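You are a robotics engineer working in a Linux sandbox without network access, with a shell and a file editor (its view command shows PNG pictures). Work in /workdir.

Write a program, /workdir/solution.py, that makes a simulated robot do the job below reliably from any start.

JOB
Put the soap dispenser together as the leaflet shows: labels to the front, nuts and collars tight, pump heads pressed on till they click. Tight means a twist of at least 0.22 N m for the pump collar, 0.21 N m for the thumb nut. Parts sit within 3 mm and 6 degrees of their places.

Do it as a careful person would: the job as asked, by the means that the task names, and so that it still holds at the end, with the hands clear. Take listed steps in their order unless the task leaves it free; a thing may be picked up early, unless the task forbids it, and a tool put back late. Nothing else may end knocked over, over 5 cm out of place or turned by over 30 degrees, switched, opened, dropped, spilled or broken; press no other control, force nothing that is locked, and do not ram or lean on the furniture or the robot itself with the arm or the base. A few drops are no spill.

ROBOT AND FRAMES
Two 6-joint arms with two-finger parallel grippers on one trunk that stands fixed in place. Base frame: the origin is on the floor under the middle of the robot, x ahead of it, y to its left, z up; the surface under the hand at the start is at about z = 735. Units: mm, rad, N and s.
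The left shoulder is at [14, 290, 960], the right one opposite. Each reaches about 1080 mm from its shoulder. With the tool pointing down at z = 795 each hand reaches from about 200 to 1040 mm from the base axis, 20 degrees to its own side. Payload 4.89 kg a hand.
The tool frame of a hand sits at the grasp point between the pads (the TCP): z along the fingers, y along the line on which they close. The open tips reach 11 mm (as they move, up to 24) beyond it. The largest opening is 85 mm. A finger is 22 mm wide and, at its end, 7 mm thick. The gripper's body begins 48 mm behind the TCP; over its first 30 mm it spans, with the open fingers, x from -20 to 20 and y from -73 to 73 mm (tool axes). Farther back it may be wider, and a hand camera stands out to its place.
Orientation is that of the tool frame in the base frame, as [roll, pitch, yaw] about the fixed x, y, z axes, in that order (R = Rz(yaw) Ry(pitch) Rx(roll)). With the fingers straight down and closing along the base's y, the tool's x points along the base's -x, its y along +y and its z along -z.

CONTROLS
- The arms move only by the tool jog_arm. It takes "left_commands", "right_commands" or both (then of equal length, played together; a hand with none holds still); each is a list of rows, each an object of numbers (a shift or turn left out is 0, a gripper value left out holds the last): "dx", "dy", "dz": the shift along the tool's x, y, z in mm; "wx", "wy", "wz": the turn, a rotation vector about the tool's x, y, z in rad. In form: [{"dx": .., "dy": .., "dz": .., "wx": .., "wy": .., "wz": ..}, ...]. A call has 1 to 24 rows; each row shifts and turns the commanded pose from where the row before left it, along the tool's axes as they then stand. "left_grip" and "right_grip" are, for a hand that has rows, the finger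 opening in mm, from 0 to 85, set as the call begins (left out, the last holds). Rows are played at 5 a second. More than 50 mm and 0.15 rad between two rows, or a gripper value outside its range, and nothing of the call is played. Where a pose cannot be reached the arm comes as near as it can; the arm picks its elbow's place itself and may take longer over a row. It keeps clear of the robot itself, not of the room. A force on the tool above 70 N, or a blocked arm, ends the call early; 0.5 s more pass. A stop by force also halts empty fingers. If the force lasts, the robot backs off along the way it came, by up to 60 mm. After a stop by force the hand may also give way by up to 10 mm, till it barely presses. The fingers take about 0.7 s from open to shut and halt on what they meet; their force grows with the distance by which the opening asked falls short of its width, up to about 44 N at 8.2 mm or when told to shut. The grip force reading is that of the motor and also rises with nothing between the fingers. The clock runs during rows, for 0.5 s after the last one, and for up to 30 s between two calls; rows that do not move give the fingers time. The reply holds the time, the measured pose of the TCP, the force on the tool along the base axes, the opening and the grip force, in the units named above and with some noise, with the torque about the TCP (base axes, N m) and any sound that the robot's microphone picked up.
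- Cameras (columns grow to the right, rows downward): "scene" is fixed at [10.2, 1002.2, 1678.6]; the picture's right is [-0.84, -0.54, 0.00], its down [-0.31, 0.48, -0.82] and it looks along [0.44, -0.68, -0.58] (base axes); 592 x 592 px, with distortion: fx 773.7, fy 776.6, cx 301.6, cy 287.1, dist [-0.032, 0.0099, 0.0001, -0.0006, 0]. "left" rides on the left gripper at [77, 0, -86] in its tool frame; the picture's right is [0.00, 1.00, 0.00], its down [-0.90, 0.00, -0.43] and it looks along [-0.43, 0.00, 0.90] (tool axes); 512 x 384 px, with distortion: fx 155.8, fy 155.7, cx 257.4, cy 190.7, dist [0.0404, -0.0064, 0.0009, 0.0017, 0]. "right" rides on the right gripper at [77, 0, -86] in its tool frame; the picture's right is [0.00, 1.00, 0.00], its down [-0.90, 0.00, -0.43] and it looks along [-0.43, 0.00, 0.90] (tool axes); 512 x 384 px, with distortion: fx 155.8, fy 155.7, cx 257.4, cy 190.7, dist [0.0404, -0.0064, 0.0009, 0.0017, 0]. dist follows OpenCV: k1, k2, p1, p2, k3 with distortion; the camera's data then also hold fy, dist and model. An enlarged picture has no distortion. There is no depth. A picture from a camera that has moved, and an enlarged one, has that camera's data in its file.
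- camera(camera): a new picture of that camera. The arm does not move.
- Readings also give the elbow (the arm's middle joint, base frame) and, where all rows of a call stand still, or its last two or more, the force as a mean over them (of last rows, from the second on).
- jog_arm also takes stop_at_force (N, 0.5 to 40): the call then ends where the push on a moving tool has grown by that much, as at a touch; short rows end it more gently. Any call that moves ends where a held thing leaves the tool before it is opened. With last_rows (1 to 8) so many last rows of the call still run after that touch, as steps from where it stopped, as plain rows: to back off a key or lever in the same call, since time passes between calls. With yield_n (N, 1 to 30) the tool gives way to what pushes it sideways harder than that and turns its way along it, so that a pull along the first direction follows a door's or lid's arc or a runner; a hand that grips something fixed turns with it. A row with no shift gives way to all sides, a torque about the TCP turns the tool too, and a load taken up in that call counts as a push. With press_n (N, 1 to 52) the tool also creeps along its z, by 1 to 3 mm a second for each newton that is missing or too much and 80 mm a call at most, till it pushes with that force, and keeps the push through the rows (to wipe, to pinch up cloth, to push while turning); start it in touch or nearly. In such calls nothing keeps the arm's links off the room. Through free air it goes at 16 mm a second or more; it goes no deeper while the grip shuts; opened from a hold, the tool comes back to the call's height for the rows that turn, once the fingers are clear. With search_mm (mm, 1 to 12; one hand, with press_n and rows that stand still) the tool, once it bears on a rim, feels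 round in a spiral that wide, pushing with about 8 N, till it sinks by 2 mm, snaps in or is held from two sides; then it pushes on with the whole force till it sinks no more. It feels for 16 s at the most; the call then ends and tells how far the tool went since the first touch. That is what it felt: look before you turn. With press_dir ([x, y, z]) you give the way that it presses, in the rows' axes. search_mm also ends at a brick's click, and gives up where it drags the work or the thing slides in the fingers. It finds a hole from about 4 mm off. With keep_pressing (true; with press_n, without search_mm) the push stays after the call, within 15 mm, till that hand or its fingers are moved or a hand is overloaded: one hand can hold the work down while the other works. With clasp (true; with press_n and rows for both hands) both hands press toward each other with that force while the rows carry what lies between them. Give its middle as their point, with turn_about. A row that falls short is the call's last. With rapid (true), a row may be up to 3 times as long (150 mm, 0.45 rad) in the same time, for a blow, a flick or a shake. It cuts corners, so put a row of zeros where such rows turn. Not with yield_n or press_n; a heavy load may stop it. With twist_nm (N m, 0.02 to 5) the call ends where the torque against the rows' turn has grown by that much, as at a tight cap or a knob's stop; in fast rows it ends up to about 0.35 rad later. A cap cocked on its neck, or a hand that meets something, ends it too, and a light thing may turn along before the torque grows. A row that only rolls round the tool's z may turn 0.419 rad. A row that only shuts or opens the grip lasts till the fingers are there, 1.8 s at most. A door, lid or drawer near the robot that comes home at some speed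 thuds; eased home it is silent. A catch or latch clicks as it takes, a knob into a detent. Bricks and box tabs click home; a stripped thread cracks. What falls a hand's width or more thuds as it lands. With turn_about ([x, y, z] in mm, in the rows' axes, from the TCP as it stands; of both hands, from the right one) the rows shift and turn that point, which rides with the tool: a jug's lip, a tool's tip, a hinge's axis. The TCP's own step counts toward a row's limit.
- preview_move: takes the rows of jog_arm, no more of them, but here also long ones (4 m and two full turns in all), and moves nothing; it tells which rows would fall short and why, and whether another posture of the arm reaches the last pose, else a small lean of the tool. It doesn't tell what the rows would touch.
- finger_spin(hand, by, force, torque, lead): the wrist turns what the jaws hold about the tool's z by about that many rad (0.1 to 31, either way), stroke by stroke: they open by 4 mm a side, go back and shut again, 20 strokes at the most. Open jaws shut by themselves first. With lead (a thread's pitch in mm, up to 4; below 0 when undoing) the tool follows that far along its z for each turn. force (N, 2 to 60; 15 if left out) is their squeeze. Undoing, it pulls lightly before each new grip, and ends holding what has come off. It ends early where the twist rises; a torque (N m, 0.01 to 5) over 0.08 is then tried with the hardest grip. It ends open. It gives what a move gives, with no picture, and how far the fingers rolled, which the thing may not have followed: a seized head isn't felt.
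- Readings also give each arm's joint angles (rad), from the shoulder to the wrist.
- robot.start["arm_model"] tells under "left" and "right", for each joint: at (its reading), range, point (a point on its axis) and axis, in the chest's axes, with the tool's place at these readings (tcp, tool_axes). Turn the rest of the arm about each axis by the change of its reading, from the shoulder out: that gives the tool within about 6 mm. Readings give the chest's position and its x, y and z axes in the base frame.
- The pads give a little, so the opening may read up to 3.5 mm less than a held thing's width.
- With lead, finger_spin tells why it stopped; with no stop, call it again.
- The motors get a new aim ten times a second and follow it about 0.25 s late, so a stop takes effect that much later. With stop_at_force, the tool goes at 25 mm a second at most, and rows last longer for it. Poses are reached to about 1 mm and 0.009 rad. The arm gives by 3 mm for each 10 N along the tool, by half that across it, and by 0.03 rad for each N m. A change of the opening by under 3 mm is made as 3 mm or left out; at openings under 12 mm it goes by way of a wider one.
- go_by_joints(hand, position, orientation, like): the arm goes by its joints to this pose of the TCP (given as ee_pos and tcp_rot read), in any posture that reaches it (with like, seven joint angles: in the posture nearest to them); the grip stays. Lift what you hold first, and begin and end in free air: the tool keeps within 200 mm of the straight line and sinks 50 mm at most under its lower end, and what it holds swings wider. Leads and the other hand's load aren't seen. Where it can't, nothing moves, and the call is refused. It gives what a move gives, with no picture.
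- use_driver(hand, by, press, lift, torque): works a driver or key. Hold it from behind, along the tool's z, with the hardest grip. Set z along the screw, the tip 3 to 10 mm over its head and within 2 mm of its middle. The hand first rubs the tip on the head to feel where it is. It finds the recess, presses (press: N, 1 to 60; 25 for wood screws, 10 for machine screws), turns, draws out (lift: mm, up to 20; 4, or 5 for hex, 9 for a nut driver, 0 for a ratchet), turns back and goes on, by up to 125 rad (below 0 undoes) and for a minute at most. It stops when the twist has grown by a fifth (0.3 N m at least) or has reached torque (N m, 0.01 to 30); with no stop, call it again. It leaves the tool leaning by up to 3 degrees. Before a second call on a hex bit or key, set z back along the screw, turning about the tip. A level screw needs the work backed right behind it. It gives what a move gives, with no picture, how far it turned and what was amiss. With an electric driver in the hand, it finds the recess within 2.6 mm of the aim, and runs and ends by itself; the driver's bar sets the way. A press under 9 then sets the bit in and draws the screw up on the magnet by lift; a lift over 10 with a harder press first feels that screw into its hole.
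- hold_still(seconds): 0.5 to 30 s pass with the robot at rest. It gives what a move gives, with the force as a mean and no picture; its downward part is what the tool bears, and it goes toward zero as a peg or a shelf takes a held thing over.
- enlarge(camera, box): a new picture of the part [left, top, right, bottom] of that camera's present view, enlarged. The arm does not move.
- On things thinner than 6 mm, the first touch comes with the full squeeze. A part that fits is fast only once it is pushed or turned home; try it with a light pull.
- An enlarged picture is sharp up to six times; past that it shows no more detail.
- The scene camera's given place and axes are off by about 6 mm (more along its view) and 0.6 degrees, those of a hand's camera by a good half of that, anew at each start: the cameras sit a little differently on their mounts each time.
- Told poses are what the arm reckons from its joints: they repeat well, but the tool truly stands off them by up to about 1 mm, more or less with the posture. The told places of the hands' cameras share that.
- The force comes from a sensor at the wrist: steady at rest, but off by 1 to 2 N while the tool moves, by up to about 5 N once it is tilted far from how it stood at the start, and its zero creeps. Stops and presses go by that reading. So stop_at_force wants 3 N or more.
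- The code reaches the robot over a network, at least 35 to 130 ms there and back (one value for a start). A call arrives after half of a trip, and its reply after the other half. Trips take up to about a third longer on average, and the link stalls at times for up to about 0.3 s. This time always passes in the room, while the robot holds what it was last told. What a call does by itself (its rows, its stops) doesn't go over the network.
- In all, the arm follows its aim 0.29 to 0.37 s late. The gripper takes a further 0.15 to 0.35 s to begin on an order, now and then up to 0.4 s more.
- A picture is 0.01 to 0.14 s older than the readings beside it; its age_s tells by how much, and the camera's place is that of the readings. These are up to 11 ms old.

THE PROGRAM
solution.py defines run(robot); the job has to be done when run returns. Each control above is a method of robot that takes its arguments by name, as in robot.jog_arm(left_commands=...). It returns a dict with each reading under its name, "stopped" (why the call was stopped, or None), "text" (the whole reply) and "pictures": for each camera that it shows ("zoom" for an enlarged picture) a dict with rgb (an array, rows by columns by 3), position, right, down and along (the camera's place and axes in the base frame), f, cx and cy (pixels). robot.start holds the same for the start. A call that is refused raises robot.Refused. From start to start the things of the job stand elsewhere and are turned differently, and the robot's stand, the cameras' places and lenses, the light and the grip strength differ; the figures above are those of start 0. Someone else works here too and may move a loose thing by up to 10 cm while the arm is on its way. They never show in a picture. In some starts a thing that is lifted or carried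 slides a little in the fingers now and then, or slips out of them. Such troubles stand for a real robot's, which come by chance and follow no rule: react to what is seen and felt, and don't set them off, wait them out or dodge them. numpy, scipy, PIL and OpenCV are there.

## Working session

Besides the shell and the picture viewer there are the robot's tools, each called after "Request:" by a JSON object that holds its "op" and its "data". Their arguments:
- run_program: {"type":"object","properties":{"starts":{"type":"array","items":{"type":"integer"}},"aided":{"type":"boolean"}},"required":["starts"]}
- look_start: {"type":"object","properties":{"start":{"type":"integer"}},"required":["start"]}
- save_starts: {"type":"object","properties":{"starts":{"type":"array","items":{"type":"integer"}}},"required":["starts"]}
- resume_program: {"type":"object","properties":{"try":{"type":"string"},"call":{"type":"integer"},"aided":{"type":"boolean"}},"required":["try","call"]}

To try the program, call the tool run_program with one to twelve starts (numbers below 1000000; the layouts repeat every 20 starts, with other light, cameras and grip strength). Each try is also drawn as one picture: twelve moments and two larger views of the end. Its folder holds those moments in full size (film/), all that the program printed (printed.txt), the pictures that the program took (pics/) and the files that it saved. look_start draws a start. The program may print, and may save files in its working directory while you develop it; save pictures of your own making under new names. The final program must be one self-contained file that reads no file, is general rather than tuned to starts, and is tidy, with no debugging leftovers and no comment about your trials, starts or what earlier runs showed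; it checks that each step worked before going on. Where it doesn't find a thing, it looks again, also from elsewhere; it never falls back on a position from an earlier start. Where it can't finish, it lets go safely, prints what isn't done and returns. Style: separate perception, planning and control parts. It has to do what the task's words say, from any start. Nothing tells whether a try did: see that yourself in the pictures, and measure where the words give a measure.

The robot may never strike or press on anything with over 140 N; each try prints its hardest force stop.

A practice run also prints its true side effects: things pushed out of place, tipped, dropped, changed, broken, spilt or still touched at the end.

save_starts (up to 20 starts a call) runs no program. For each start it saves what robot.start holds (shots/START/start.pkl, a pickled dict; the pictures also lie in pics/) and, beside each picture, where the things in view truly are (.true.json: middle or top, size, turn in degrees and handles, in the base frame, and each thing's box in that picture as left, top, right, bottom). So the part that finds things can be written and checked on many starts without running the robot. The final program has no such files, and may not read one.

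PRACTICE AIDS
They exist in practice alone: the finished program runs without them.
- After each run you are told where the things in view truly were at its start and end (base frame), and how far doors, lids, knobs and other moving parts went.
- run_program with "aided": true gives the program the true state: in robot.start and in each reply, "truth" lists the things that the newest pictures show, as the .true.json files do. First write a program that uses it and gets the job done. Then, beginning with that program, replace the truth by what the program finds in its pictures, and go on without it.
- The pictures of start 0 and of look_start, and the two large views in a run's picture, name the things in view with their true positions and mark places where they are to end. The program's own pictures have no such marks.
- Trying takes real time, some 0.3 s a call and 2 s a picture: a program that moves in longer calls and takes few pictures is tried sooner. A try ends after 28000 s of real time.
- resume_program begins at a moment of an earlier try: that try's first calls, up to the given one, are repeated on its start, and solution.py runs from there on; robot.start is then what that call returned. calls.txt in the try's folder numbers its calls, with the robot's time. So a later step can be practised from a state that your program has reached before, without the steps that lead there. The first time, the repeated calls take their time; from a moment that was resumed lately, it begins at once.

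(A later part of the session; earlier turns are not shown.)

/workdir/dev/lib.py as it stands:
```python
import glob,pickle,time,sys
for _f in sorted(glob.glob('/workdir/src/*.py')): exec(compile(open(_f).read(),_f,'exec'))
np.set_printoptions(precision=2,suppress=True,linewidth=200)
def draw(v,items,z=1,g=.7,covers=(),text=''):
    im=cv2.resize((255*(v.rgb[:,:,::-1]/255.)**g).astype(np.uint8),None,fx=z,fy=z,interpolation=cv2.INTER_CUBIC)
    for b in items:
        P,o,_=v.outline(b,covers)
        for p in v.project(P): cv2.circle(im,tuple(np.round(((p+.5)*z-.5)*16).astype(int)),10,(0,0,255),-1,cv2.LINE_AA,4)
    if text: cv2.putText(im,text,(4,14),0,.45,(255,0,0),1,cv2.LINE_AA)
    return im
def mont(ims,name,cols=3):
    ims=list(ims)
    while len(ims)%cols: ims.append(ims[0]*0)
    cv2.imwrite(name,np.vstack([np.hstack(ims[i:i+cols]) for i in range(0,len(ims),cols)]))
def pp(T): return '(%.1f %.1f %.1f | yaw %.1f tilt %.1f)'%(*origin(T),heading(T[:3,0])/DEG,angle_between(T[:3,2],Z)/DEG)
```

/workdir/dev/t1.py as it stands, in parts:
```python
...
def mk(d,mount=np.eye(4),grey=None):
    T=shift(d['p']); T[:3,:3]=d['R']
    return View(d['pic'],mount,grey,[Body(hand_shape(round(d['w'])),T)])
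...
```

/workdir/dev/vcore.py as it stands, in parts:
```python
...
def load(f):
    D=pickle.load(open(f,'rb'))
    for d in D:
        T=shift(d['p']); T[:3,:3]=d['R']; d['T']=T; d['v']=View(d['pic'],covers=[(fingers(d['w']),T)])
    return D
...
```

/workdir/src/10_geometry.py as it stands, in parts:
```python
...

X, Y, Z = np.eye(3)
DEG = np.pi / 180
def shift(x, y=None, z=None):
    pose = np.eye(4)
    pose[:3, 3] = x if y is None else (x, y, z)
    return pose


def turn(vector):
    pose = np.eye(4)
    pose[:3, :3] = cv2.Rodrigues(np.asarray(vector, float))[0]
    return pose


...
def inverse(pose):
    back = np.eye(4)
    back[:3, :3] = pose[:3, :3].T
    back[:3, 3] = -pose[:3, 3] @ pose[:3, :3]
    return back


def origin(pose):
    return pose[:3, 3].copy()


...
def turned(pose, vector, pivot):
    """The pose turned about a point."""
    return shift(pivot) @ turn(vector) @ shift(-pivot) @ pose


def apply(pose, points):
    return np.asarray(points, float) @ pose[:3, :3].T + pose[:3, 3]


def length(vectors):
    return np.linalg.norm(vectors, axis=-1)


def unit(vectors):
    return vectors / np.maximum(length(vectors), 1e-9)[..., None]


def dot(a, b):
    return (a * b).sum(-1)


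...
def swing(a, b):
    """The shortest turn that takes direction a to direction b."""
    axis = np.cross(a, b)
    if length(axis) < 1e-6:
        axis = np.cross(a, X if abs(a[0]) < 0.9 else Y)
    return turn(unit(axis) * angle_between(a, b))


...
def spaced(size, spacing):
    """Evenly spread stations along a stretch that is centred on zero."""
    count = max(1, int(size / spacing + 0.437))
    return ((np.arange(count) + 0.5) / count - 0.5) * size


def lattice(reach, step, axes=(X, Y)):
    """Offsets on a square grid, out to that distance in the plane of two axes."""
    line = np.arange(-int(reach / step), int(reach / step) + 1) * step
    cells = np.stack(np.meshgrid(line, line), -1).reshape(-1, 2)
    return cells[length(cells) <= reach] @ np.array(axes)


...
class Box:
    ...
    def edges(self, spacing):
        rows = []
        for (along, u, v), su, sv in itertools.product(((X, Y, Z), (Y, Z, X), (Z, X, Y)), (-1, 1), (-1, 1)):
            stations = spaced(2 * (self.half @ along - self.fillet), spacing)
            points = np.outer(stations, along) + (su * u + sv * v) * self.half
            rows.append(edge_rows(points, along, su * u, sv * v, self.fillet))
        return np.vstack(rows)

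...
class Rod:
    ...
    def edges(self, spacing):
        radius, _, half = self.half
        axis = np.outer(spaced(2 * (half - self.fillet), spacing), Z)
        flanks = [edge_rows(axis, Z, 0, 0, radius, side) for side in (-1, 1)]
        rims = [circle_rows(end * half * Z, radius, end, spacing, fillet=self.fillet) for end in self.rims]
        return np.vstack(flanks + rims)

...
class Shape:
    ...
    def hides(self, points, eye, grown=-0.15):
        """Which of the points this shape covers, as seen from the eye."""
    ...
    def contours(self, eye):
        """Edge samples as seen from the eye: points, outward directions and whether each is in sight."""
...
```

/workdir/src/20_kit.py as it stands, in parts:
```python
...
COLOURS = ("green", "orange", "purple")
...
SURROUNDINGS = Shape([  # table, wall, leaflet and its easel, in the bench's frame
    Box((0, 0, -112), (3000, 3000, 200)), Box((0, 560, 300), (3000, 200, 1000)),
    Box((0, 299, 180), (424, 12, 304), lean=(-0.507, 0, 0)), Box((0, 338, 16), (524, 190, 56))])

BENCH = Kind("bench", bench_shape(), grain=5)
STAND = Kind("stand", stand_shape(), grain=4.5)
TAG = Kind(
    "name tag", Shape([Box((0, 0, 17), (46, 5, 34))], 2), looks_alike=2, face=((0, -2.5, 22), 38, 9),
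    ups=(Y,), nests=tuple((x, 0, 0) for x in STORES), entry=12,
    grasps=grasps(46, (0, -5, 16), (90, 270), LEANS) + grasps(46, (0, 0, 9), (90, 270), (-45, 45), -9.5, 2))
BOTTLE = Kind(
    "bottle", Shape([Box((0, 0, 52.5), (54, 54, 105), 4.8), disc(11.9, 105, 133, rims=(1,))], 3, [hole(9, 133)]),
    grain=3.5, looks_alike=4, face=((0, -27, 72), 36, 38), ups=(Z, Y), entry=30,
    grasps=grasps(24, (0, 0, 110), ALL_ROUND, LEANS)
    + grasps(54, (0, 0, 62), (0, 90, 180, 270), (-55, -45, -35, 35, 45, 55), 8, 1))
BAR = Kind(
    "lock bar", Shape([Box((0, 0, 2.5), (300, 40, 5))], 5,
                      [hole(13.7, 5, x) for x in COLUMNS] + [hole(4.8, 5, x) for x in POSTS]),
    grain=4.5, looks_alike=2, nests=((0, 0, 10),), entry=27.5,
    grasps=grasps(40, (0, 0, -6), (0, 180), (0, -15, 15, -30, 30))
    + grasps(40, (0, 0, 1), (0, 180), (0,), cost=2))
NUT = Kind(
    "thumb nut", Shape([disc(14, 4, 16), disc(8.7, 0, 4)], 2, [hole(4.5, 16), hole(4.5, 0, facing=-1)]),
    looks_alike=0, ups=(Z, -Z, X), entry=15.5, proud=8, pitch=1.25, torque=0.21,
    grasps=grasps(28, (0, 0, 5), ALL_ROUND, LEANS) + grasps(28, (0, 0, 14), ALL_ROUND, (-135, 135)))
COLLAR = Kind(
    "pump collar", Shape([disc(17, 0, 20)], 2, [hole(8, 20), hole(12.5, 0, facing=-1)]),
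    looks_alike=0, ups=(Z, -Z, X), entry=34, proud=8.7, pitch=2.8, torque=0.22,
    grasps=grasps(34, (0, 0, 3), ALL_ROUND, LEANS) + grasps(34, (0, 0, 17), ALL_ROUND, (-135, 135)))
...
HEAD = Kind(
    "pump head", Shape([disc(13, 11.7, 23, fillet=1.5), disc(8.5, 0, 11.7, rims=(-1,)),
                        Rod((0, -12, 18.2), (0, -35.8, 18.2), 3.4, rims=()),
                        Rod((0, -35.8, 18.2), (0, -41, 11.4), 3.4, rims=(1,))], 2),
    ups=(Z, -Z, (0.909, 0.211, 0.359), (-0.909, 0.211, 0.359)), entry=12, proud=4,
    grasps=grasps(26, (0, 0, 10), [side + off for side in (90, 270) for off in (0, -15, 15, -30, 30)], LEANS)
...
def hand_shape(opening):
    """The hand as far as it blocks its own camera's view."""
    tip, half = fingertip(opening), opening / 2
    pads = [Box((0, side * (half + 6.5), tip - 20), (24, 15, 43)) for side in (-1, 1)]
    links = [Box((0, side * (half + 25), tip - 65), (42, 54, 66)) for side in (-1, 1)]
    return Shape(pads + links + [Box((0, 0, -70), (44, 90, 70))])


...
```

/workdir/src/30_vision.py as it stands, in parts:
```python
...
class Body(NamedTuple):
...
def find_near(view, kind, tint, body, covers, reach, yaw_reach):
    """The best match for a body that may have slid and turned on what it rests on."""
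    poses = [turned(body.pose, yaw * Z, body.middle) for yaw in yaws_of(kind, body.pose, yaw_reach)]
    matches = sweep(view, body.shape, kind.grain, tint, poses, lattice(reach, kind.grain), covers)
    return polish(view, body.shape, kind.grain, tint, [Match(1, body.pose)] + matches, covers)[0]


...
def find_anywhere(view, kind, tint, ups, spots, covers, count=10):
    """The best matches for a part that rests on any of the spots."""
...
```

```bash
cd /workdir && cat > dev/t2.py <<'E'
__name__='x'
exec(open('/workdir/dev/t1.py').read())
C=pickle.load(open('dev/cal.pkl','rb'))
ims=[]
for s in map(int,sys.argv[2:]):
    D=pickle.load(open(f'runs/013_start{s}/data.pkl','rb')); T=pickle.load(open(f'runs/013_start{s}/truth.pkl','rb'))
    V=[mk(d,*C[s,d['side']][:2]) for d in D if d['tag']=='survey']
    bar=C[s,'left'][2]
    if bar[0,1]<0: bar=bar@turn(np.pi*Z)
    B=bar@shift(0,0,-10)
    covers=[Body(BAR.shape,bar),Body(SURROUNDINGS,B)]
    m=find_near(V[3],BENCH,'',Body(BENCH.shape,B),covers,12,.03); print(s,'bench',round(m.score,2),pp(inverse(B)@m.pose))
    covers.append(Body(BENCH.shape,B))
    for v,c,wants in ((V[2],(0,100),[(STAND,'black',1)]),(V[0],(-330,-30),[(BOTTLE,t,1) for t in COLOURS]+[(COLLAR,'',3),(NUT,'',2)]),(V[1],(-380,170),[(BOTTLE,t,1) for t in COLOURS]+[(COLLAR,'',3),(NUT,'',2)]),(V[3],(280,80),[(TAG,t,1) for t in COLOURS]+[(HEAD,'black',3)])):
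        items=[]
        for k,tint,n in wants:
            L=lattice(330,k.grain)+(*c,0); L[:,2]=np.where((abs(L[:,0])<420)&(abs(L[:,1]-85)<140),0,-12)
            t=time.time(); M=find_anywhere(v,k,tint,k.ups if k is BOTTLE else (Z,),apply(B,L),covers)
            def err(m):
                d=[length(np.array(t['centre'])-apply(m.pose,k.shape.middle)) for t in T if k.name in t['name']]
                return round(float(min(d)),1) if d else None
            print('  ',k.name,tint,[(round(m.score,2),err(m)) for m in M[:n+2]],round(time.time()-t,1))
            items+=[Body(k.shape,m.pose) for m in M[:n]]
        if v is V[3]:
            for n in PUMP.nests:
                m=find_near(v,PUMP,'',Body(PUMP.shape,B@shift(n)),covers,8,0); print('   pump',round(m.score,2),pp(inverse(B)@m.pose)); items.append(Body(PUMP.shape,m.pose))
        ims.append(draw(v,items,covers=covers))
mont(ims,sys.argv[1],4)
E
(python3 dev/t2.py viz/a.png 100 101 108 > /tmp/o1 2>&1 &) ; python3 dev/t2.py viz/b.png 110 114 115 > /tmp/o2 2>&1; sleep 3; cat /tmp/o1 /tmp/o2
```

```text
100 bench 0.48 (0.1 -0.8 -0.0 | yaw 0.1 tilt 0.0)
   stand black [(0.61, 0.2), (0.41, 4.9), (0.34, 8.4)] 10.4
   bottle green [(0.86, 1.1), (0.85, 42.8), (0.58, 84.8)] 0.8
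   bottle orange [(0.86, 0.0), (0.52, 27.9), (0.35, 24.8)] 1.3
   bottle purple [(0.79, 0.6), (0.45, 28.2), (0.42, 34.3)] 1.0
   pump collar  [(0.72, 0.7), (0.7, 0.5), (0.66, 0.2), (0.61, 92.4), (0.55, 100.1)] 1.0
   thumb nut  [(0.88, None), (0.8, None), (0.6, None), (0.5, None)] 0.8
   bottle green [(0.68, 1.3), (0.37, 80.8), (0.35, 80.1)] 1.3
   bottle orange [(0.73, 0.6), (0.57, 3.1), (0.44, 28.0)] 1.6
   bottle purple [(0.61, 0.5), (0.43, 3.5), (0.3, 36.3)] 1.2
   pump collar  [(0.99, 1.0), (0.84, 0.8), (0.76, 0.6), (0.53, 91.9), (0.49, 90.8)] 0.9
   thumb nut  [(0.87, None), (0.8, None), (0.61, None), (0.5, None)] 0.7
   name tag green [(0.5, 10.5), (0.5, 5.8), (0.47, 3.7)] 0.5
   name tag orange [(0.54, 2.2), (0.54, 2.2), (0.51, 6.6)] 0.6
   name tag purple [(0.78, 2.9), (0.78, 2.9), (0.58, 8.8)] 0.7
   pump head black [(0.83, 0.7), (0.77, 0.8), (0.76, 66.9), (0.6, 4.5), (0.52, 72.8)] 11.2
   pump 0.58 (224.7 179.8 4.0 | yaw -0.0 tilt 0.0)
   pump 0.56 (299.7 179.8 4.0 | yaw -0.0 tilt 0.0)
   pump 0.58 (375.0 179.6 4.0 | yaw 0.0 tilt 0.0)
101 bench 0.52 (-0.4 -1.1 -0.0 | yaw 0.1 tilt 0.0)
   stand black [(0.65, 0.9), (0.49, 10.5), (0.29, 0.9)] 11.2
   bottle green [(0.87, 0.7), (0.56, 27.1), (0.38, 31.2)] 1.0
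   bottle orange [(0.82, 1.3), (0.81, 1.3), (0.37, 54.1)] 1.3
   bottle purple [(0.82, 1.0), (0.57, 27.5), (0.3, 68.0)] 1.0
   pump collar  [(0.8, 0.4), (0.69, 91.9), (0.67, 0.4), (0.67, 0.5), (0.61, 92.0)] 1.0
   thumb nut  [(0.91, None), (0.84, None), (0.72, None), (0.51, None)] 1.1
   bottle green [(0.8, 46.8), (0.78, 55.1), (0.55, 20.9)] 0.9
   bottle orange [(0.85, 0.6), (0.85, 0.6), (0.55, 79.4)] 1.4
   bottle purple [(0.09, 252.9), (0.02, 234.3), (0.01, 236.1)] 0.2
   pump collar  [(0.98, 0.7), (0.84, 0.9), (0.76, 1.0), (0.67, 163.7), (0.62, 91.3)] 0.7
   thumb nut  [(0.87, None), (0.8, None), (0.49, None), (0.48, None)] 0.6
   name tag green [(0.65, 1.4), (0.65, 1.4), (0.49, 13.5)] 0.7
   name tag orange [(0.57, 4.3), (0.57, 4.3), (0.49, 14.4)] 0.5
   name tag purple [(0.72, 4.9), (0.72, 4.9), (0.65, 2.3)] 0.7
   pump head black [(0.9, 1.1), (0.85, 1.1), (0.79, 71.1), (0.5, 5.5), (0.47, 28.9)] 12.6
   pump 0.68 (224.1 179.3 4.0 | yaw -0.0 tilt 0.0)
   pump 0.55 (299.0 179.1 4.0 | yaw -0.0 tilt 0.0)
   pump 0.66 (374.1 179.0 4.0 | yaw 0.0 tilt 0.0)
108 bench 0.56 (0.5 0.2 -0.0 | yaw 0.3 tilt 0.0)
   stand black [(0.57, 1.0), (0.42, 0.5), (0.34, 9.8)] 9.9
   bottle green [(0.65, 0.9), (0.64, 0.9), (0.34, 50.6)] 0.9
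   bottle orange [(0.82, 56.9), (0.62, 23.1), (0.51, 69.2)] 1.0
   bottle purple [(0.87, 1.0), (0.67, 27.6), (0.23, 50.1)] 1.2
   pump collar  [(0.74, 1.0), (0.73, 0.9), (0.71, 1.5), (0.64, 76.6), (0.58, 75.2)] 0.7
   thumb nut  [(0.88, None), (0.8, None), (0.62, None), (0.54, None)] 0.8
   bottle green [(0.71, 1.3), (0.44, 2.7), (0.44, 69.7)] 1.0
   bottle orange [(0.87, 1.5), (0.54, 29.2), (0.49, 18.1)] 1.5
   bottle purple [(0.09, 166.2), (0.05, 139.4), (0.01, 144.2)] 0.2
   pump collar  [(0.98, 1.1), (0.81, 1.7), (0.75, 1.2), (0.57, 76.2), (0.51, 81.9)] 1.7
   thumb nut  [(0.87, None), (0.79, None), (0.55, None), (0.48, None)] 0.9
   name tag green [(0.5, 0.5), (0.5, 0.5), (0.45, 6.7)] 0.6
   name tag orange [(0.63, 4.4), (0.63, 4.4), (0.53, 2.3)] 0.4
   name tag purple [(0.69, 2.6), (0.69, 2.6), (0.42, 5.0)] 0.7
   pump head black [(0.89, 1.0), (0.88, 75.3), (0.83, 1.5), (0.62, 3.8), (0.56, 5.6)] 13.3
   pump 0.62 (224.0 181.3 4.0 | yaw -0.0 tilt 0.0)
   pump 0.55 (299.0 181.2 4.0 | yaw -0.0 tilt 0.0)
   pump 0.62 (374.1 181.4 4.0 | yaw 0.0 tilt 0.0)
110 bench 0.58 (0.6 -1.0 -0.0 | yaw 0.2 tilt 0.0)
   stand black [(0.64, 0.5), (0.45, 1.4), (0.33, 8.7)] 8.7
   bottle green [(0.73, 0.7), (0.52, 89.1), (0.48, 66.9)] 0.9
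   bottle orange [(0.76, 0.5), (0.76, 0.5), (0.34, 103.8)] 1.1
   bottle purple [(0.82, 0.9), (0.82, 0.9), (0.52, 3.5)] 0.8
   pump collar  [(0.79, 0.4), (0.76, 0.3), (0.72, 0.5), (0.67, 68.0), (0.66, 80.7)] 0.9
   thumb nut  [(0.91, None), (0.81, None), (0.73, None), (0.52, None)] 0.7
   bottle green [(0.72, 0.7), (0.35, 71.5), (0.32, 40.9)] 0.9
   bottle orange [(0.88, 0.5), (0.88, 0.5), (0.41, 8.4)] 1.2
   bottle purple [(0.93, 0.8), (0.93, 0.8), (0.3, 59.9)] 0.4
   pump collar  [(0.95, 1.1), (0.82, 0.7), (0.77, 0.7), (0.64, 105.4), (0.56, 79.5)] 0.9
   thumb nut  [(0.89, None), (0.77, None), (0.6, None), (0.53, None)] 0.8
   name tag green [(0.59, 0.4), (0.59, 0.4), (0.54, 2.7)] 0.4
   name tag orange [(0.64, 4.5), (0.64, 4.5), (0.49, 5.7)] 0.5
   name tag purple [(0.67, 2.8), (0.67, 3.0), (0.48, 2.9)] 0.7
   pump head black [(0.92, 74.7), (0.91, 0.6), (0.87, 0.9), (0.55, 4.7), (0.52, 81.3)] 11.4
   pump 0.65 (224.5 179.6 4.0 | yaw -0.0 tilt 0.0)
   pump 0.58 (299.4 179.5 4.0 | yaw -0.0 tilt 0.0)
   pump 0.67 (374.6 179.6 4.0 | yaw 0.0 tilt 0.0)
114 bench 0.58 (0.3 -1.8 -0.0 | yaw 0.5 tilt 0.0)
   stand black [(0.61, 1.2), (0.43, 0.6), (0.33, 9.8)] 11.5
   bottle green [(0.64, 0.7), (0.31, 4.9), (0.29, 58.6)] 0.8
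   bottle orange [(0.93, 1.6), (0.92, 24.9), (0.92, 14.1)] 1.3
   bottle purple [(0.66, 1.3), (0.45, 54.5), (0.3, 15.0)] 0.8
   pump collar  [(0.76, 0.9), (0.7, 1.3), (0.66, 0.6), (0.63, 97.9), (0.6, 109.7)] 0.7
   thumb nut  [(0.88, None), (0.84, None), (0.6, None), (0.54, None)] 0.7
   bottle green [(0.11, 47.6), (0.11, 48.2), (0.09, 37.6)] 0.4
   bottle orange [(0.84, 0.9), (0.84, 0.9), (0.35, 73.0)] 1.0
   bottle purple [(0.64, 1.0), (0.35, 2.4), (0.33, 74.9)] 0.9
   pump collar  [(0.98, 1.0), (0.82, 1.1), (0.73, 1.3), (0.66, 166.5), (0.56, 91.6)] 0.9
   thumb nut  [(0.88, None), (0.8, None), (0.5, None), (0.5, None)] 1.1
   name tag green [(0.68, 0.4), (0.68, 0.4), (0.5, 9.2)] 0.5
   name tag orange [(0.53, 0.8), (0.53, 0.8), (0.51, 10.1)] 0.7
   name tag purple [(0.79, 3.2), (0.79, 3.2), (0.55, 4.7)] 0.5
   pump head black [(0.92, 1.3), (0.89, 0.8), (0.88, 62.1), (0.49, 82.5), (0.48, 30.9)] 13.6
   pump 0.68 (223.7 180.5 4.0 | yaw -0.0 tilt 0.0)
   pump 0.59 (298.8 180.9 4.0 | yaw -0.0 tilt 0.0)
   pump 0.7 (373.8 181.1 4.0 | yaw -0.0 tilt 0.0)
115 bench 0.55 (1.3 -1.3 -0.0 | yaw 0.2 tilt 0.0)
   stand black [(0.55, 1.3), (0.39, 4.2), (0.33, 9.0)] 12.2
   bottle green [(0.84, 56.7), (0.47, 22.4), (0.47, 56.4)] 0.5
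   bottle orange [(0.77, 1.4), (0.37, 49.9), (0.34, 73.2)] 0.9
   bottle purple [(0.69, 1.3), (0.57, 53.2), (0.27, 39.6)] 0.8
   pump collar  [(0.74, 2.4), (0.7, 1.2), (0.63, 92.2), (0.62, 2.3), (0.59, 122.5)] 0.8
   thumb nut  [(0.88, None), (0.83, None), (0.63, None), (0.53, None)] 0.7
   bottle green [(0.71, 1.7), (0.68, 5.3), (0.36, 29.8)] 1.1
   bottle orange [(0.25, 48.7), (0.22, 136.9), (0.22, 102.4)] 0.8
   bottle purple [(0.63, 0.7), (0.33, 94.9), (0.32, 4.1)] 0.8
   pump collar  [(0.98, 1.7), (0.91, 1.6), (0.77, 1.4), (0.53, 90.8), (0.53, 91.5)] 0.9
   thumb nut  [(0.9, None), (0.81, None), (0.54, None), (0.51, None)] 0.9
   name tag green [(0.68, 1.1), (0.68, 1.1), (0.57, 4.8)] 1.1
   name tag orange [(0.61, 4.0), (0.57, 0.9), (0.36, 7.2)] 0.7
   name tag purple [(0.65, 3.2), (0.64, 3.3), (0.51, 7.7)] 0.5
   pump head black [(0.92, 74.0), (0.92, 1.1), (0.89, 1.5), (0.56, 78.7), (0.53, 68.8)] 12.6
   pump 0.64 (225.7 179.5 4.0 | yaw 0.0 tilt 0.0)
   pump 0.62 (300.6 179.4 4.0 | yaw -0.0 tilt 0.0)
   pump 0.68 (375.6 179.4 4.0 | yaw -0.0 tilt 0.0)
```

```bash
cd /workdir && python3 -c "
import cv2,numpy as np
a=cv2.imread('viz/a.png');b=cv2.imread('viz/b.png')
r=[im[384*i+95:384*i+155,1536+135:1536+345] for im in (a,b) for i in range(3)]
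cv2.imwrite('viz/c.png',cv2.resize(np.hstack([np.vstack(r[:3]),np.vstack(r[3:])]),None,fx=3.5,fy=3.5,interpolation=cv2.INTER_CUBIC))"
```

```text
(no output)
```

View /workdir/viz/c.png

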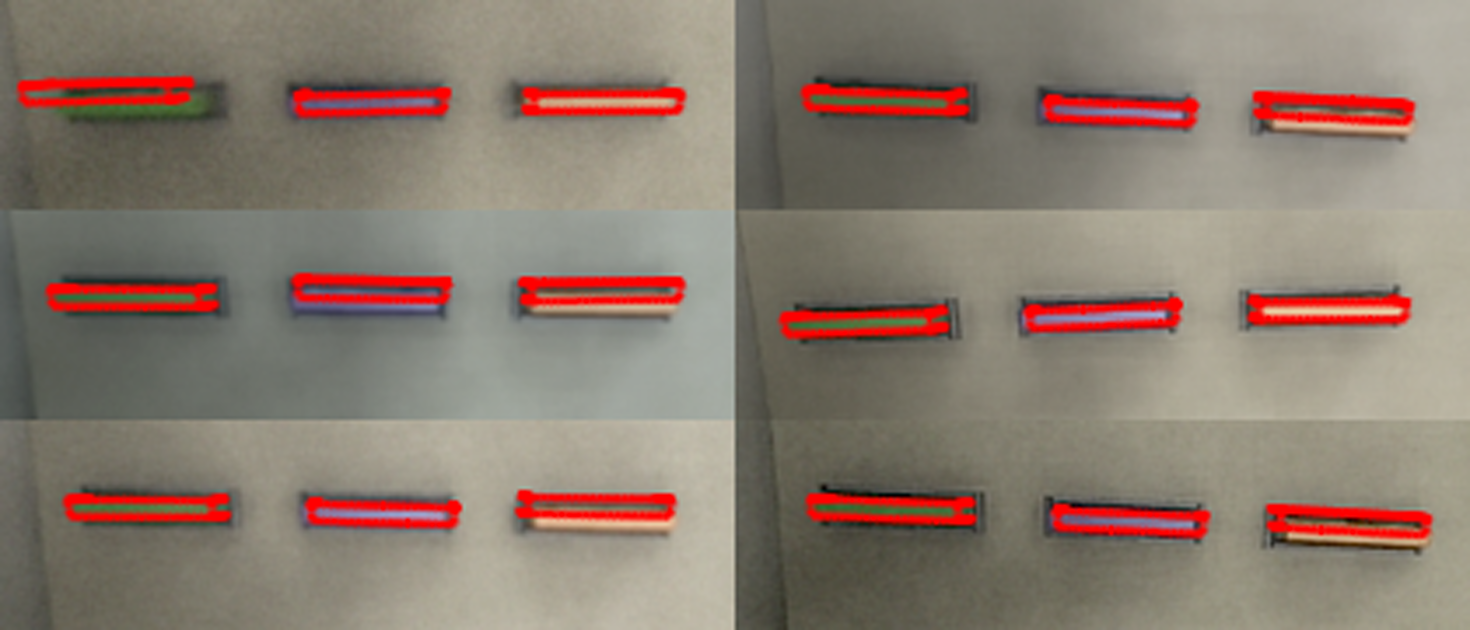

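```bash
cd /workdir && cat > src/30_vision.py <<'E'
# =============================================================================
# Perception: outlines of the shapes are matched to the edges in the pictures
# =============================================================================

FLAT = (20, 20, 0.01, 1e-5, 1e-5, 0.3)  # how freely a fit may shift and turn a thing, by axis
FREE = (20, 20, 20, 0.3, 0.3, 0.3)


class Hue(NamedTuple):
    low: float
    high: float
    saturation: float  # the least
    mix: tuple         # of red, green and blue that makes it stand out


HUES = {"green": Hue(70, 150, 0.25, (-0.5, 1, -0.5)), "orange": Hue(8, 42, 0.3, (1, -0.6, -0.4)),
        "purple": Hue(240, 300, 0.18, (0.2, -1, 0.8))}


class Body(NamedTuple):
    shape: Shape
    pose: np.ndarray
    tint: str = ""

    @property
    def middle(self):
        return apply(self.pose, self.shape.middle)

    @property
    def points(self):
        return apply(self.pose, self.shape.points)

    def at(self, pose):
        return self._replace(pose=pose)

    def distance(self, points):
        return self.shape.distance(apply(inverse(self.pose), points))


class Match(NamedTuple):
    score: float
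    pose: np.ndarray


def sample(image, pixels):
    return cv2.remap(image, np.ascontiguousarray(pixels, np.float32), None, cv2.INTER_LINEAR)


class View:
    """An undistorted picture, the place it was taken from and the bodies that ride in front of the camera."""

    def __init__(self, picture, mount, grey, blinds):
        self.rgb, self.focal = picture["rgb"], picture["f"]
        self.size = np.array(self.rgb.shape[1::-1])
        self.centre = np.array([picture["cx"], picture["cy"]]) - 0.5
        axes = Rotation.from_matrix(np.column_stack([picture[axis] for axis in ("right", "down", "along")]))
        self.pose = shift(picture["position"]) @ turn(axes.as_rotvec()) @ mount
        self.grey = np.percentile(self.rgb[:len(self.rgb) // 2], 60, axis=(0, 1)) if grey is None else grey
        self.blinds, self.slope_cache, self.field_cache = blinds, {}, {}

    @cached_property
    def balanced(self):
        return (self.rgb / self.grey).astype(np.float32)

    @cached_property
    def hsv(self):
        return cv2.cvtColor(cv2.GaussianBlur(self.balanced, (0, 0), 1.0), cv2.COLOR_RGB2HSV)

    def tinted(self, tint):
        hue, saturation, value = cv2.split(self.hsv)
        if tint not in HUES:
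            return (value < 0.6) & (saturation < 0.4)
        low, high, least, _ = HUES[tint]
        return (hue > low) & (hue < high) & (saturation > least) & (saturation * value > 0.1)

    def slopes(self, blur, tint):
        """Colour gradients along the columns and rows, in units of the picture's grain."""
        tones = np.sqrt(self.balanced + 0.15)
        if tint in HUES:
            tones = 0.1 * tones + (self.balanced @ np.float32(HUES[tint].mix))[..., None] * np.float32([1, -1, 0])
        smooth = cv2.GaussianBlur(tones, (0, 0), blur)
        across, down = cv2.Sobel(smooth, cv2.CV_32F, 1, 0), cv2.Sobel(smooth, cv2.CV_32F, 0, 1)
        grain = float(np.sqrt(np.median((across[::4, ::4] ** 2 + down[::4, ::4] ** 2).sum(-1)))) + 0.02 / blur
        return across / grain, down / grain

    def field(self, blur, tint):
        """Edge directions as doubled angles, of length one on a clear edge next to that tint."""
        blur = float(1.3 ** round(np.log(max(blur, 1.0)) / np.log(1.3)))
        if (blur, tint) not in self.field_cache:
            across, down = self.slopes(blur, tint)
            field = np.dstack([dot(across, across) - dot(down, down), 2 * dot(across, down)])
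            energy = length(field)
            field /= (np.maximum(energy, cv2.GaussianBlur(energy, (0, 0), 1.5 * blur)) + 4)[..., None]
            if tint:
                size = int(2 * blur + 2) * 2 + 1
                field *= cv2.dilate(self.tinted(tint).astype(np.uint8), np.ones((size, size), np.uint8))[..., None]
            self.field_cache[blur, tint] = field
        return self.field_cache[blur, tint]

    def project(self, points):
        local = apply(inverse(self.pose), points)
        return local[..., :2] / np.maximum(local[..., 2:], 1) * self.focal + self.centre

    def scale(self, points):
        """Pixels to a millimetre at those points."""
        return self.focal / np.maximum((points - origin(self.pose)) @ self.pose[:3, 2], 30)

    def sees(self, points, covers=()):
        pixels, eye = self.project(points), origin(self.pose)
        seen = (pixels > 3).all(-1) & (pixels < self.size - 4).all(-1)
        rays = unit(points - eye)
        for cover in (*self.blinds, *covers):
            offset = cover.middle - eye
            near = seen & (offset @ offset - (rays @ offset) ** 2 < cover.shape.radius ** 2)
            if near.any():
                back = inverse(cover.pose)
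                seen[near] = ~cover.shape.hides(apply(back, points[near]), apply(back, eye), -0.6)
        return seen

    def outline(self, body, covers=None):
        """Contour points, their outward directions, and the share of the contour that the covers leave in sight."""
        points, outward, shown = body.shape.contours(apply(inverse(body.pose), origin(self.pose)))
        points, outward = apply(body.pose, points[shown]), outward[shown] @ body.pose[:3, :3].T
        seen = np.ones(len(points), bool) if covers is None else self.sees(points, covers)
        return points[seen], outward[seen], seen.sum() / max(len(seen), 1)

    def agreement(self, points, outward, offsets, blur, tint):
        """How well the edges follow an outline to within a blur (mm), for each of several shifts of it."""
        axes, field = self.pose[:3, :3], self.field(blur * np.median(self.scale(points)), tint)
        cos, sin = unit((outward @ axes)[:, :2]).T
        local = apply(inverse(self.pose), points).astype(np.float32) + (offsets @ axes).astype(np.float32)[:, None]
        pixels = local[..., :2] * (np.float32(self.focal) / np.maximum(local[..., 2:], 1))
        found = sample(field, pixels + self.centre.astype(np.float32)).reshape(len(offsets), -1)
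        return found @ np.column_stack([cos ** 2 - sin ** 2, 2 * cos * sin]).ravel().astype(np.float32) / len(points)

    def pulls(self, body, covers, reach):
        """Per contour point: its place, pixels gained per mm moved, pixels to the nearest edge, and a weight."""
        points, outward, _ = self.outline(body, covers)
        if not len(points):
            return points, outward, np.zeros(0), np.zeros(0)
        if body.tint not in self.slope_cache:
            self.slope_cache[body.tint] = self.slopes(1.2, body.tint)
        normals, scale = (outward @ self.pose[:3, :3])[:, :2], self.scale(points)
        span = np.ceil(max(2.0, reach * np.median(scale)))
        steps = np.arange(-span - 0.5, span + 0.6, 0.5)
        pixels = self.project(points)[:, None] + unit(normals)[:, None] * steps[:, None]
        strength = length(sum(sample(slope, pixels) * normal[:, None, None]
                              for slope, normal in zip(self.slope_cache[body.tint], unit(normals).T)))
        before, here, after = strength[:, :-2], strength[:, 1:-1], strength[:, 2:]
        merit = here * ((here > before) & (here >= after)) * np.exp(-(steps[1:-1] / span) ** 2)
        best = np.arange(len(points)), merit.argmax(1)
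        before, here, after, valid = before[best], here[best], after[best], merit[best] > 0
        offsets = steps[1:-1][best[1]] + valid * 0.25 * (before - after) / np.minimum(before - 2 * here + after, -1e-6)
        return points, outward * (scale / length(normals))[:, None], offsets, valid * here ** 2 / (here ** 2 + 12)

    def paleness(self, body, face, covers):
        """The share of a coloured part's front that is printed over; None if the front can't be made out."""
        middle, width, height = face
        spots = apply(body.pose, [middle + x * X + z * Z for x in spaced(width, 0.7) for z in spaced(height, 0.7)])
        seen = self.sees(spots, covers)
        if seen.mean() < 0.6 or unit(origin(self.pose) - spots.mean(0)) @ -body.pose[:3, 1] < 0.3:
            return None
        saturation = sample(self.hsv, self.project(spots[seen])[None])[0, :, 1]
        return float(np.mean(saturation < max(0.7 * np.percentile(saturation, 90), HUES[body.tint].saturation)))


def score(views, body, covers=(), enough=0.3):
    """From 0 to 1, how clearly the pictures show that body; less if they hold too little of its outline."""
    total = seen = 0.0
    for view in views:
        points, outward, share = view.outline(body, covers)
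        if len(points):
            total += share * view.agreement(points, outward, np.zeros((1, 3)), 0.3, body.tint)[0]
            seen += share
    return float(total / max(seen, enough))


def robust_step(rows, offsets, weights, state, freedom):
    """The change of state that best explains the offsets, with little heed to stray ones."""
    step, prior = np.zeros(len(state)), 1 / np.square(freedom)
    for tolerance in np.geomspace(max(np.abs(offsets).max(initial=0), 1.5), 1.5, 6):
        trust = weights / (1 + ((offsets - rows @ step) / tolerance) ** 2) ** 2
        step = np.linalg.solve(rows.T @ (rows * trust[:, None]) + np.diag(prior),
                               rows.T @ (trust * offsets) - prior * state)
    return step


def twist_rows(points, gains, pivot, axes):
    return np.hstack([gains @ axes, np.cross(points - pivot, gains) @ axes])


def twisted(body, twist, axes=AXES):
    return body.at(shift(axes @ twist[:3]) @ turned(body.pose, axes @ twist[3:], body.middle))


def refine(views, body, reach, covers=(), freedom=FLAT, axes=AXES):
    """The pose, within reach of the body's, at which its outline lies on the edges."""
    state, moved = np.zeros(6), body
    for share in (1, 0.7, 0.5, 0.3, 0.2, 0.15):
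        pulls = [view.pulls(moved, covers, share * reach) for view in views]
        points, gains, offsets, weights = (np.concatenate(column) for column in zip(*pulls))
        state += robust_step(twist_rows(points, gains, moved.middle, axes), offsets, weights, state, freedom)
        moved = twisted(body, state, axes)
    return moved.pose


def calibrate(views, body):
    """How the camera sits on its mount, and where the body lies, so that all views agree. Corrects the views."""
    freedom = np.r_[FLAT, 6, 6, 6, 0.008, 0.008, 0.008]
    told, state, moved = [view.pose for view in views], np.zeros(12), body
    for reach in (14, 11, 8, 6, 4, 3, 2, 1.5, 1, 0.7, 0.5):
        blocks = []
        for view in views:
            points, gains, offsets, weights = view.pulls(moved, (), reach)
            by_mount = -twist_rows(points, gains, origin(view.pose), view.pose[:3, :3])
            blocks.append((np.hstack([twist_rows(points, gains, moved.middle, AXES), by_mount]), offsets, weights))
        state += robust_step(*(np.concatenate(column) for column in zip(*blocks)), state, freedom)
        moved, mount = twisted(body, state[:6]), shift(state[6:9]) @ turn(state[9:])
        for view, pose in zip(views, told):
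            view.pose = pose @ mount
    return mount, moved


def yaws_of(kind, pose, reach=np.pi):
    """The turns about the vertical that have to be tried to find a part that rests like that."""
    upright = abs(pose[2, 2]) > 0.98
    if upright and not kind.looks_alike:
        return [0.0]
    arms = (kind.shape.points - kind.shape.middle) @ pose[:2, :3].T
    reach = min(reach, np.pi / kind.looks_alike) if upright else reach
    count = int(np.ceil(reach * length(arms).max() / (1.5 * kind.grain)))
    return np.arange(-count, count + 1) * reach / max(count, 1)


def sweep(view, bodies, offsets, grain, covers=None):
    """For each of the bodies, the shift among the offsets at which the picture shows it best."""
    matches = []
    for body in bodies:
        points, outward, _ = view.outline(body, covers)
        if len(points) >= 8:
            some = np.linspace(0, len(points) - 1, min(len(points), 90)).astype(int)
            scores = view.agreement(points[some], outward[some], offsets, grain / 2, body.tint)
            matches.append(Match(float(scores.max()), shift(offsets[scores.argmax()]) @ body.pose))
    return matches


def distinct(matches, count, apart):
    """The best few matches that differ from each other."""
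    kept = []
    for match in sorted(matches, key=lambda m: -m.score):
        if len(kept) == count:
            break
        if all(length(origin(match.pose - other.pose)) > apart or abs(match.pose - other.pose)[:3, :3].max() > 0.3
               for other in kept):
            kept.append(match)
    return kept


def polish(views, body, matches, grain, covers, count=3, enough=0.3, **options):
    """The best matches, refined and scored afresh, best first."""
    poses = [refine(views, body.at(match.pose), 1.5 * grain, covers, **options)
             for match in distinct(matches, count, 1.5 * grain)]
    return distinct([Match(score(views, body.at(pose), covers, enough), pose) for pose in poses], count, grain)


def find_near(views, kind, body, covers, reach, yaw_reach, **options):
    """The best match for a body that may have slid and turned on what it rests on."""
    tries = [twisted(body, np.r_[0, 0, 0, yaw * Z]) for yaw in yaws_of(kind, body.pose, yaw_reach)]
    offsets = lattice(reach, kind.grain)
    matches = [match for view in views for match in sweep(view, tries, offsets, kind.grain, covers)]
    return polish(views, body, [Match(1, body.pose)] + matches, kind.grain, covers, **options)[0]


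def resting(kind, up):
    """The part resting on the plane z = 0 with that own direction up, its middle over the origin."""
    pose = swing(unit(np.asarray(up, float)), Z)
    middle = apply(pose, kind.shape.middle)
    return shift(-middle[0], -middle[1], -apply(pose, kind.shape.points)[:, 2].min()) @ pose


def candidates(view, kind, body, spots, covers):
    """Rough matches for a body that rests, as it does at the origin, on any of the spots."""
    spots = spots[view.sees(spots + body.middle)]
    if body.tint:
        from_tint = cv2.distanceTransform((~view.tinted(body.tint)).astype(np.uint8), cv2.DIST_L2, 3)
        columns, rows = view.project(spots + body.middle).astype(int).T
        spots = spots[from_tint[rows, columns] < 0.3 * min(kind.shape.radius, 80) * view.scale(spots)]
    spots = spots[view.sees(spots + body.middle * 1.5, covers)]
    poses = [turn(yaw * Z) @ body.pose for yaw in yaws_of(kind, body.pose)]
    tiles = np.floor(spots[:, :2] / (60 + 0.5 * kind.shape.radius)) @ (1, 1000)
    matches = []
    for tile in np.unique(tiles):
        inside = spots[tiles == tile]
        tries = [body.at(shift(inside.mean(0)) @ pose) for pose in poses]
        matches += distinct(sweep(view, tries, inside - inside.mean(0), kind.grain), 3, 2 * kind.grain)
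    return matches
E
sed -i 's/^X, Y, Z = np.eye(3)/X, Y, Z = AXES = np.eye(3)/' src/10_geometry.py
sed -i 's/Box((0, 338, 16), (524, 190, 56))\])/Box((0, 338, 16), (524, 190, 56))], 200)/' src/20_kit.py
cat > dev/t1.py <<'E'
exec(open('/workdir/dev/lib.py').read())
def mk(d,mount=np.eye(4),grey=None):
    T=shift(d['p']); T[:3,:3]=d['R']
    return View(d['pic'],mount,grey,[Body(hand_shape(round(d['w'])),T)])
E
cat > dev/t2.py <<'E'
exec(open('/workdir/dev/t1.py').read())
C=pickle.load(open('dev/cal.pkl','rb'))
ims=[]
for s in map(int,sys.argv[2:]):
    D=pickle.load(open(f'runs/013_start{s}/data.pkl','rb')); T=pickle.load(open(f'runs/013_start{s}/truth.pkl','rb'))
    V=[mk(d,*C[s,d['side']][:2]) for d in D if d['tag']=='survey']
    bar=C[s,'left'][2]
    if bar[0,1]<0: bar=bar@turn(np.pi*Z)
    B=bar@shift(0,0,-10)
    covers=[Body(BAR.shape,bar),Body(SURROUNDINGS,B),Body(BENCH.shape,B)]; print(s)
    for k,tint,n in [(STAND,'black',1)]+[(BOTTLE,t,1) for t in COLOURS]+[(NUT,'',2),(COLLAR,'',3)]+[(TAG,t,1) for t in COLOURS]+[(HEAD,'black',3)]:
        L=lattice(700,k.grain); L=L[abs(L[:,1])<400]; L[:,2]=np.where((abs(L[:,0])<420)&(abs(L[:,1]-85)<140),0,-12)
        t=time.time(); b=Body(k.shape,None,tint)
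        M=[m for v in V for up in (k.ups if k is BOTTLE else (Z,)) for m in candidates(v,k,b.at(resting(k,up)),apply(B,L),covers)]
        t1=time.time()-t
        M=polish(V,b,M,k.grain,covers,10,.7)
        def err(p):
            d=[length(np.array(t['centre'])-apply(p,k.shape.middle)) for t in T if k.name in t['name']]
            return round(float(min(d)),1) if d else None
        print('  ',k.name,tint,[(round(m.score,2),err(m.pose)) for m in M[:n+1]],round(t1,1),round(time.time()-t-t1,1),end=' | ')
        for d in D:
            if k.name in d['tag'] and (tint in d['tag'] or tint=='black'):
                m=min(M[:n],key=lambda m:length(origin(m.pose)-d['P'])); v=mk(d,*C[s,d['side']][:2])
                r=find_near([v],k,b.at(m.pose),covers,12,.2); print((round(r.score,2),err(r.pose)),end='')
                if k is TAG: ims.append(draw(v,[b.at(r.pose)],2,covers=covers)[250:500,300:750])
        print()
        covers+=[b.at(m.pose) for m in M[:n]]
mont(ims,sys.argv[1],3)
E
(python3 dev/t2.py viz/a.png 100 101 108 > /tmp/o1 2>&1 &) ; python3 dev/t2.py viz/b.png 110 114 115 > /tmp/o2 2>&1; sleep 15; cat /tmp/o1 /tmp/o2; python3 -c "
import cv2,numpy as np
cv2.imwrite('viz/c.png',np.vstack([cv2.imread('viz/a.png'),cv2.imread('viz/b.png')]))"
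```

```text
100
   stand black [(0.62, 0.1), (0.41, 4.7)] 26.8 1.2 | (0.67, 0.0)
   bottle green [(0.79, 1.1), (0.26, 64.6)] 2.9 0.4 | (0.82, 0.8)
   bottle orange [(0.89, 0.3), (0.54, 28.0)] 4.2 0.4 | (0.95, 0.2)
   bottle purple [(0.75, 0.4), (0.43, 27.9)] 3.0 0.4 | (0.8, 0.6)
   thumb nut  [(0.86, None), (0.8, None), (0.52, None)] 6.8 0.3 | 
   pump collar  [(0.85, 0.9), (0.71, 0.7), (0.69, 0.3), (0.48, 302.3)] 6.6 0.3 | (0.53, 0.5)(0.54, 0.6)(0.54, 0.8)
   name tag green [(0.64, 0.8), (0.64, 0.9)] 3.3 0.3 | (0.86, 0.4)
   name tag orange [(0.74, 0.4), (0.74, 0.4)] 3.6 0.2 | 
   name tag purple [(0.79, 1.1), (0.79, 1.1)] 2.5 0.3 | 
   pump head black [(0.8, 0.7), (0.76, 66.8), (0.76, 0.9), (0.51, 3.8)] 30.3 0.4 | (0.8, 0.7)(0.77, 0.6)
101
   stand black [(0.55, 0.8), (0.39, 10.4)] 22.1 1.2 | (0.7, 0.6)
   bottle green [(0.84, 0.9), (0.42, 27.0)] 2.1 0.3 | (0.76, 0.4)
   bottle orange [(0.88, 1.0), (0.88, 1.0)] 4.6 0.4 | (0.84, 0.7)
   bottle purple [(0.94, 1.3), (0.76, 26.8)] 2.4 0.4 | (0.9, 0.6)
   thumb nut  [(0.88, None), (0.82, None), (0.51, None)] 7.1 0.3 | 
   pump collar  [(0.88, 0.8), (0.72, 0.8), (0.68, 0.7), (0.46, 301.9)] 4.3 0.3 | (0.57, 0.2)(0.6, 0.1)(0.55, 0.1)
   name tag green [(0.78, 1.4), (0.78, 1.4)] 1.5 0.2 | (0.92, 0.7)
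   name tag orange [(0.75, 1.0), (0.75, 1.0)] 2.3 0.3 | 
   name tag purple [(0.85, 556.8), (0.81, 553.0)] 1.9 0.2 | 
   pump head black [(0.84, 1.0), (0.83, 0.9), (0.79, 71.1), (0.27, 326.1)] 22.7 0.3 | (0.81, 0.8)(0.81, 0.9)(0.84, 0.9)
108
   stand black [(0.6, 0.7), (0.42, 8.9)] 21.0 1.1 | (0.61, 0.8)
   bottle green [(0.74, 0.8), (0.74, 0.8)] 3.0 0.5 | (0.65, 0.6)
   bottle orange [(0.84, 1.4), (0.58, 56.4)] 3.5 0.4 | (0.93, 1.2)
   bottle purple [(0.9, 0.9), (0.71, 27.5)] 2.2 0.3 | (0.87, 1.0)
   thumb nut  [(0.87, None), (0.79, None), (0.58, None)] 5.2 0.3 | 
   pump collar  [(0.84, 1.2), (0.73, 1.5), (0.68, 0.9), (0.42, 155.8)] 6.1 0.5 | (0.53, 1.5)(0.58, 1.2)(0.55, 0.6)
   name tag green [(0.73, 0.7), (0.73, 0.8)] 3.2 0.4 | (0.9, 0.8)
   name tag orange [(0.78, 695.5), (0.72, 1.3)] 3.1 0.3 | 
   name tag purple [(0.57, 659.8), (0.55, 2.4)] 1.4 0.3 | 
   pump head black [(0.88, 75.3), (0.81, 1.0), (0.78, 0.8), (0.3, 326.4)] 22.3 0.3 | (0.83, 1.1)(0.81, 0.5)
110
   stand black [(0.66, 0.3), (0.41, 1.2)] 23.3 1.2 | (0.71, 0.2)
   bottle green [(0.75, 0.6), (0.46, 2.8)] 2.7 0.5 | (0.84, 0.8)
   bottle orange [(0.75, 0.6), (0.75, 0.6)] 4.1 0.6 | (0.81, 0.6)
   bottle purple [(0.85, 0.7), (0.85, 0.7)] 1.9 0.5 | (0.75, 0.6)
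   thumb nut  [(0.89, None), (0.8, None), (0.56, None)] 7.2 0.4 | 
   pump collar  [(0.85, 0.7), (0.74, 0.6), (0.71, 0.6), (0.45, 302.3)] 6.2 0.3 | (0.57, 0.2)(0.56, 0.8)(0.5, 0.2)
   name tag green [(0.76, 0.4), (0.76, 0.4)] 3.3 0.4 | (0.92, 0.6)
   name tag orange [(0.75, 1.2), (0.71, 4.0)] 4.1 0.4 | 
   name tag purple [(0.85, 0.8), (0.85, 0.8)] 2.2 0.4 | 
   pump head black [(0.92, 74.7), (0.84, 0.5), (0.84, 0.8), (0.52, 81.5)] 26.9 0.3 | (0.87, 0.7)(0.86, 0.5)
114
   stand black [(0.63, 1.2), (0.37, 3.7)] 23.8 1.1 | (0.7, 0.6)
   bottle green [(0.63, 1.0), (0.28, 5.9)] 1.4 0.3 | (0.69, 0.9)
   bottle orange [(0.89, 1.0), (0.89, 1.0)] 3.0 0.4 | (0.89, 0.7)
   bottle purple [(0.72, 0.9), (0.36, 55.8)] 2.9 0.5 | (0.86, 0.5)
   thumb nut  [(0.88, None), (0.79, None), (0.57, None)] 3.3 0.3 | 
   pump collar  [(0.87, 1.0), (0.73, 0.7), (0.68, 1.1), (0.43, 312.0)] 7.0 0.3 | (0.54, 1.1)(0.59, 0.3)(0.6, 1.0)
   name tag green [(0.79, 0.9), (0.79, 0.9)] 2.2 0.2 | (0.94, 0.3)
   name tag orange [(0.86, 669.8), (0.84, 666.3)] 3.1 0.4 | 
   name tag purple [(0.68, 0.3), (0.67, 0.3)] 2.1 0.3 | 
   pump head black [(0.88, 62.1), (0.81, 0.6), (0.81, 0.6), (0.44, 254.2)] 26.4 0.3 | (0.81, 0.6)(0.82, 0.7)
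115
   stand black [(0.61, 1.3), (0.4, 4.2)] 21.1 1.1 | (0.6, 1.5)
   bottle green [(0.87, 1.7), (0.52, 28.3)] 2.0 0.3 | (0.91, 1.4)
   bottle orange [(0.79, 1.8), (0.43, 6.7)] 2.9 0.4 | (0.86, 1.2)
   bottle purple [(0.74, 0.7), (0.36, 53.6)] 3.1 0.5 | (0.82, 1.2)
   thumb nut  [(0.88, None), (0.79, None), (0.54, None)] 4.6 0.3 | 
   pump collar  [(0.83, 1.6), (0.73, 1.4), (0.67, 1.6), (0.46, 303.7)] 5.3 0.3 | (0.5, 2.0)(0.56, 1.8)(0.52, 1.1)
   name tag green [(0.79, 1.1), (0.79, 1.1)] 3.0 0.3 | (0.9, 0.6)
   name tag orange [(0.75, 0.7), (0.75, 0.7)] 3.6 0.3 | 
   name tag purple [(0.72, 0.9), (0.72, 0.9)] 2.0 0.3 | 
   pump head black [(0.92, 74.0), (0.83, 1.1), (0.81, 1.3), (0.44, 254.9)] 25.8 0.3 | (0.86, 0.9)(0.86, 0.9)
```

View /workdir/viz/c.png

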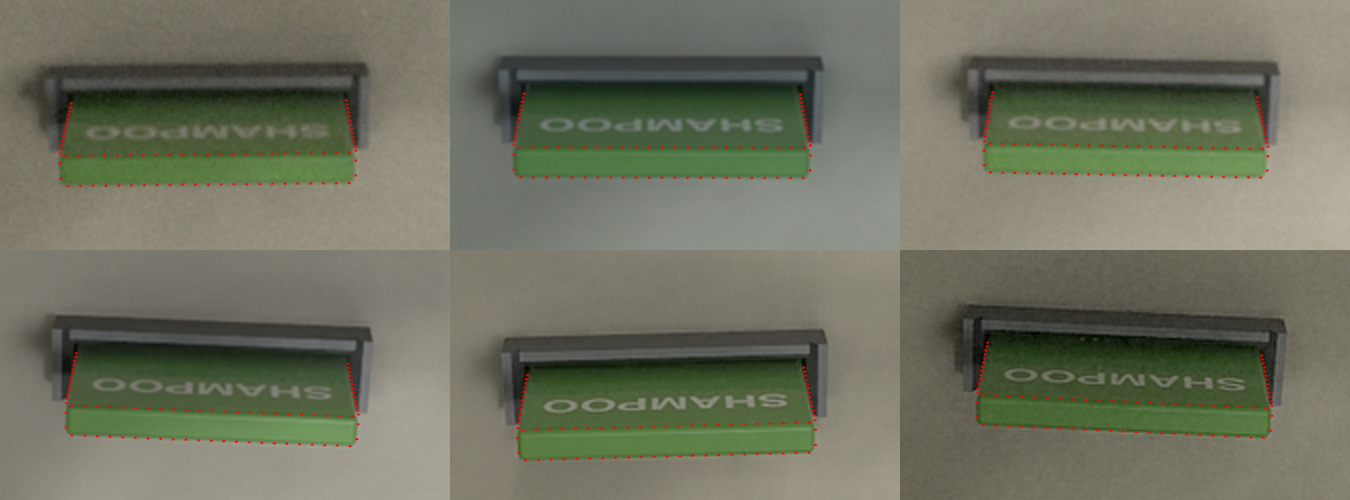

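```bash
cd /workdir && cat > dev/t3.py <<'E'
exec(open('/workdir/dev/t1.py').read())
C=pickle.load(open('dev/cal.pkl','rb'))
ims=[]
for s in (100,110,115):
    D=pickle.load(open(f'runs/013_start{s}/data.pkl','rb'))
    for d in [d for d in D if 'collar' in d['tag']][:1]:
        v=mk(d,*C[s,d['side']][:2]); b=Body(COLLAR.shape,shift(*d['P'][:2],747)); r=find_near([v],COLLAR,b,(),6,0)
        u=(v.project(b.middle)*3).astype(int); ims.append(draw(v,[b.at(r.pose)],3)[u[1]-220:u[1]+220,u[0]-220:u[0]+220])
D=pickle.load(open('runs/005_start5/data.pkl','rb')); M=pickle.load(open('dev/M5.pkl','rb'))
for i,k,p in ((30,COLLAR,(634,284)),(29,COLLAR,(634,284)),(33,NUT,(549,325))):
    d=D[i]; v=mk(d,M['left'],np.array([128,126,115.])); b=Body(k.shape,shift(*p,746.5)); r=find_near([v],k,b,(),6,0); print(r.score)
    z=440/50/v.scale(b.middle); u=(v.project(b.middle)*z); im=draw(v,[b.at(r.pose)],z); ims.append(cv2.getRectSubPix(im,(440,440),tuple(map(float,u))))
mont(ims,'viz/a.png',3)
E
python3 dev/t3.py
```

```text
0.6314920783042908
0.846687912940979
0.8346146941184998
```

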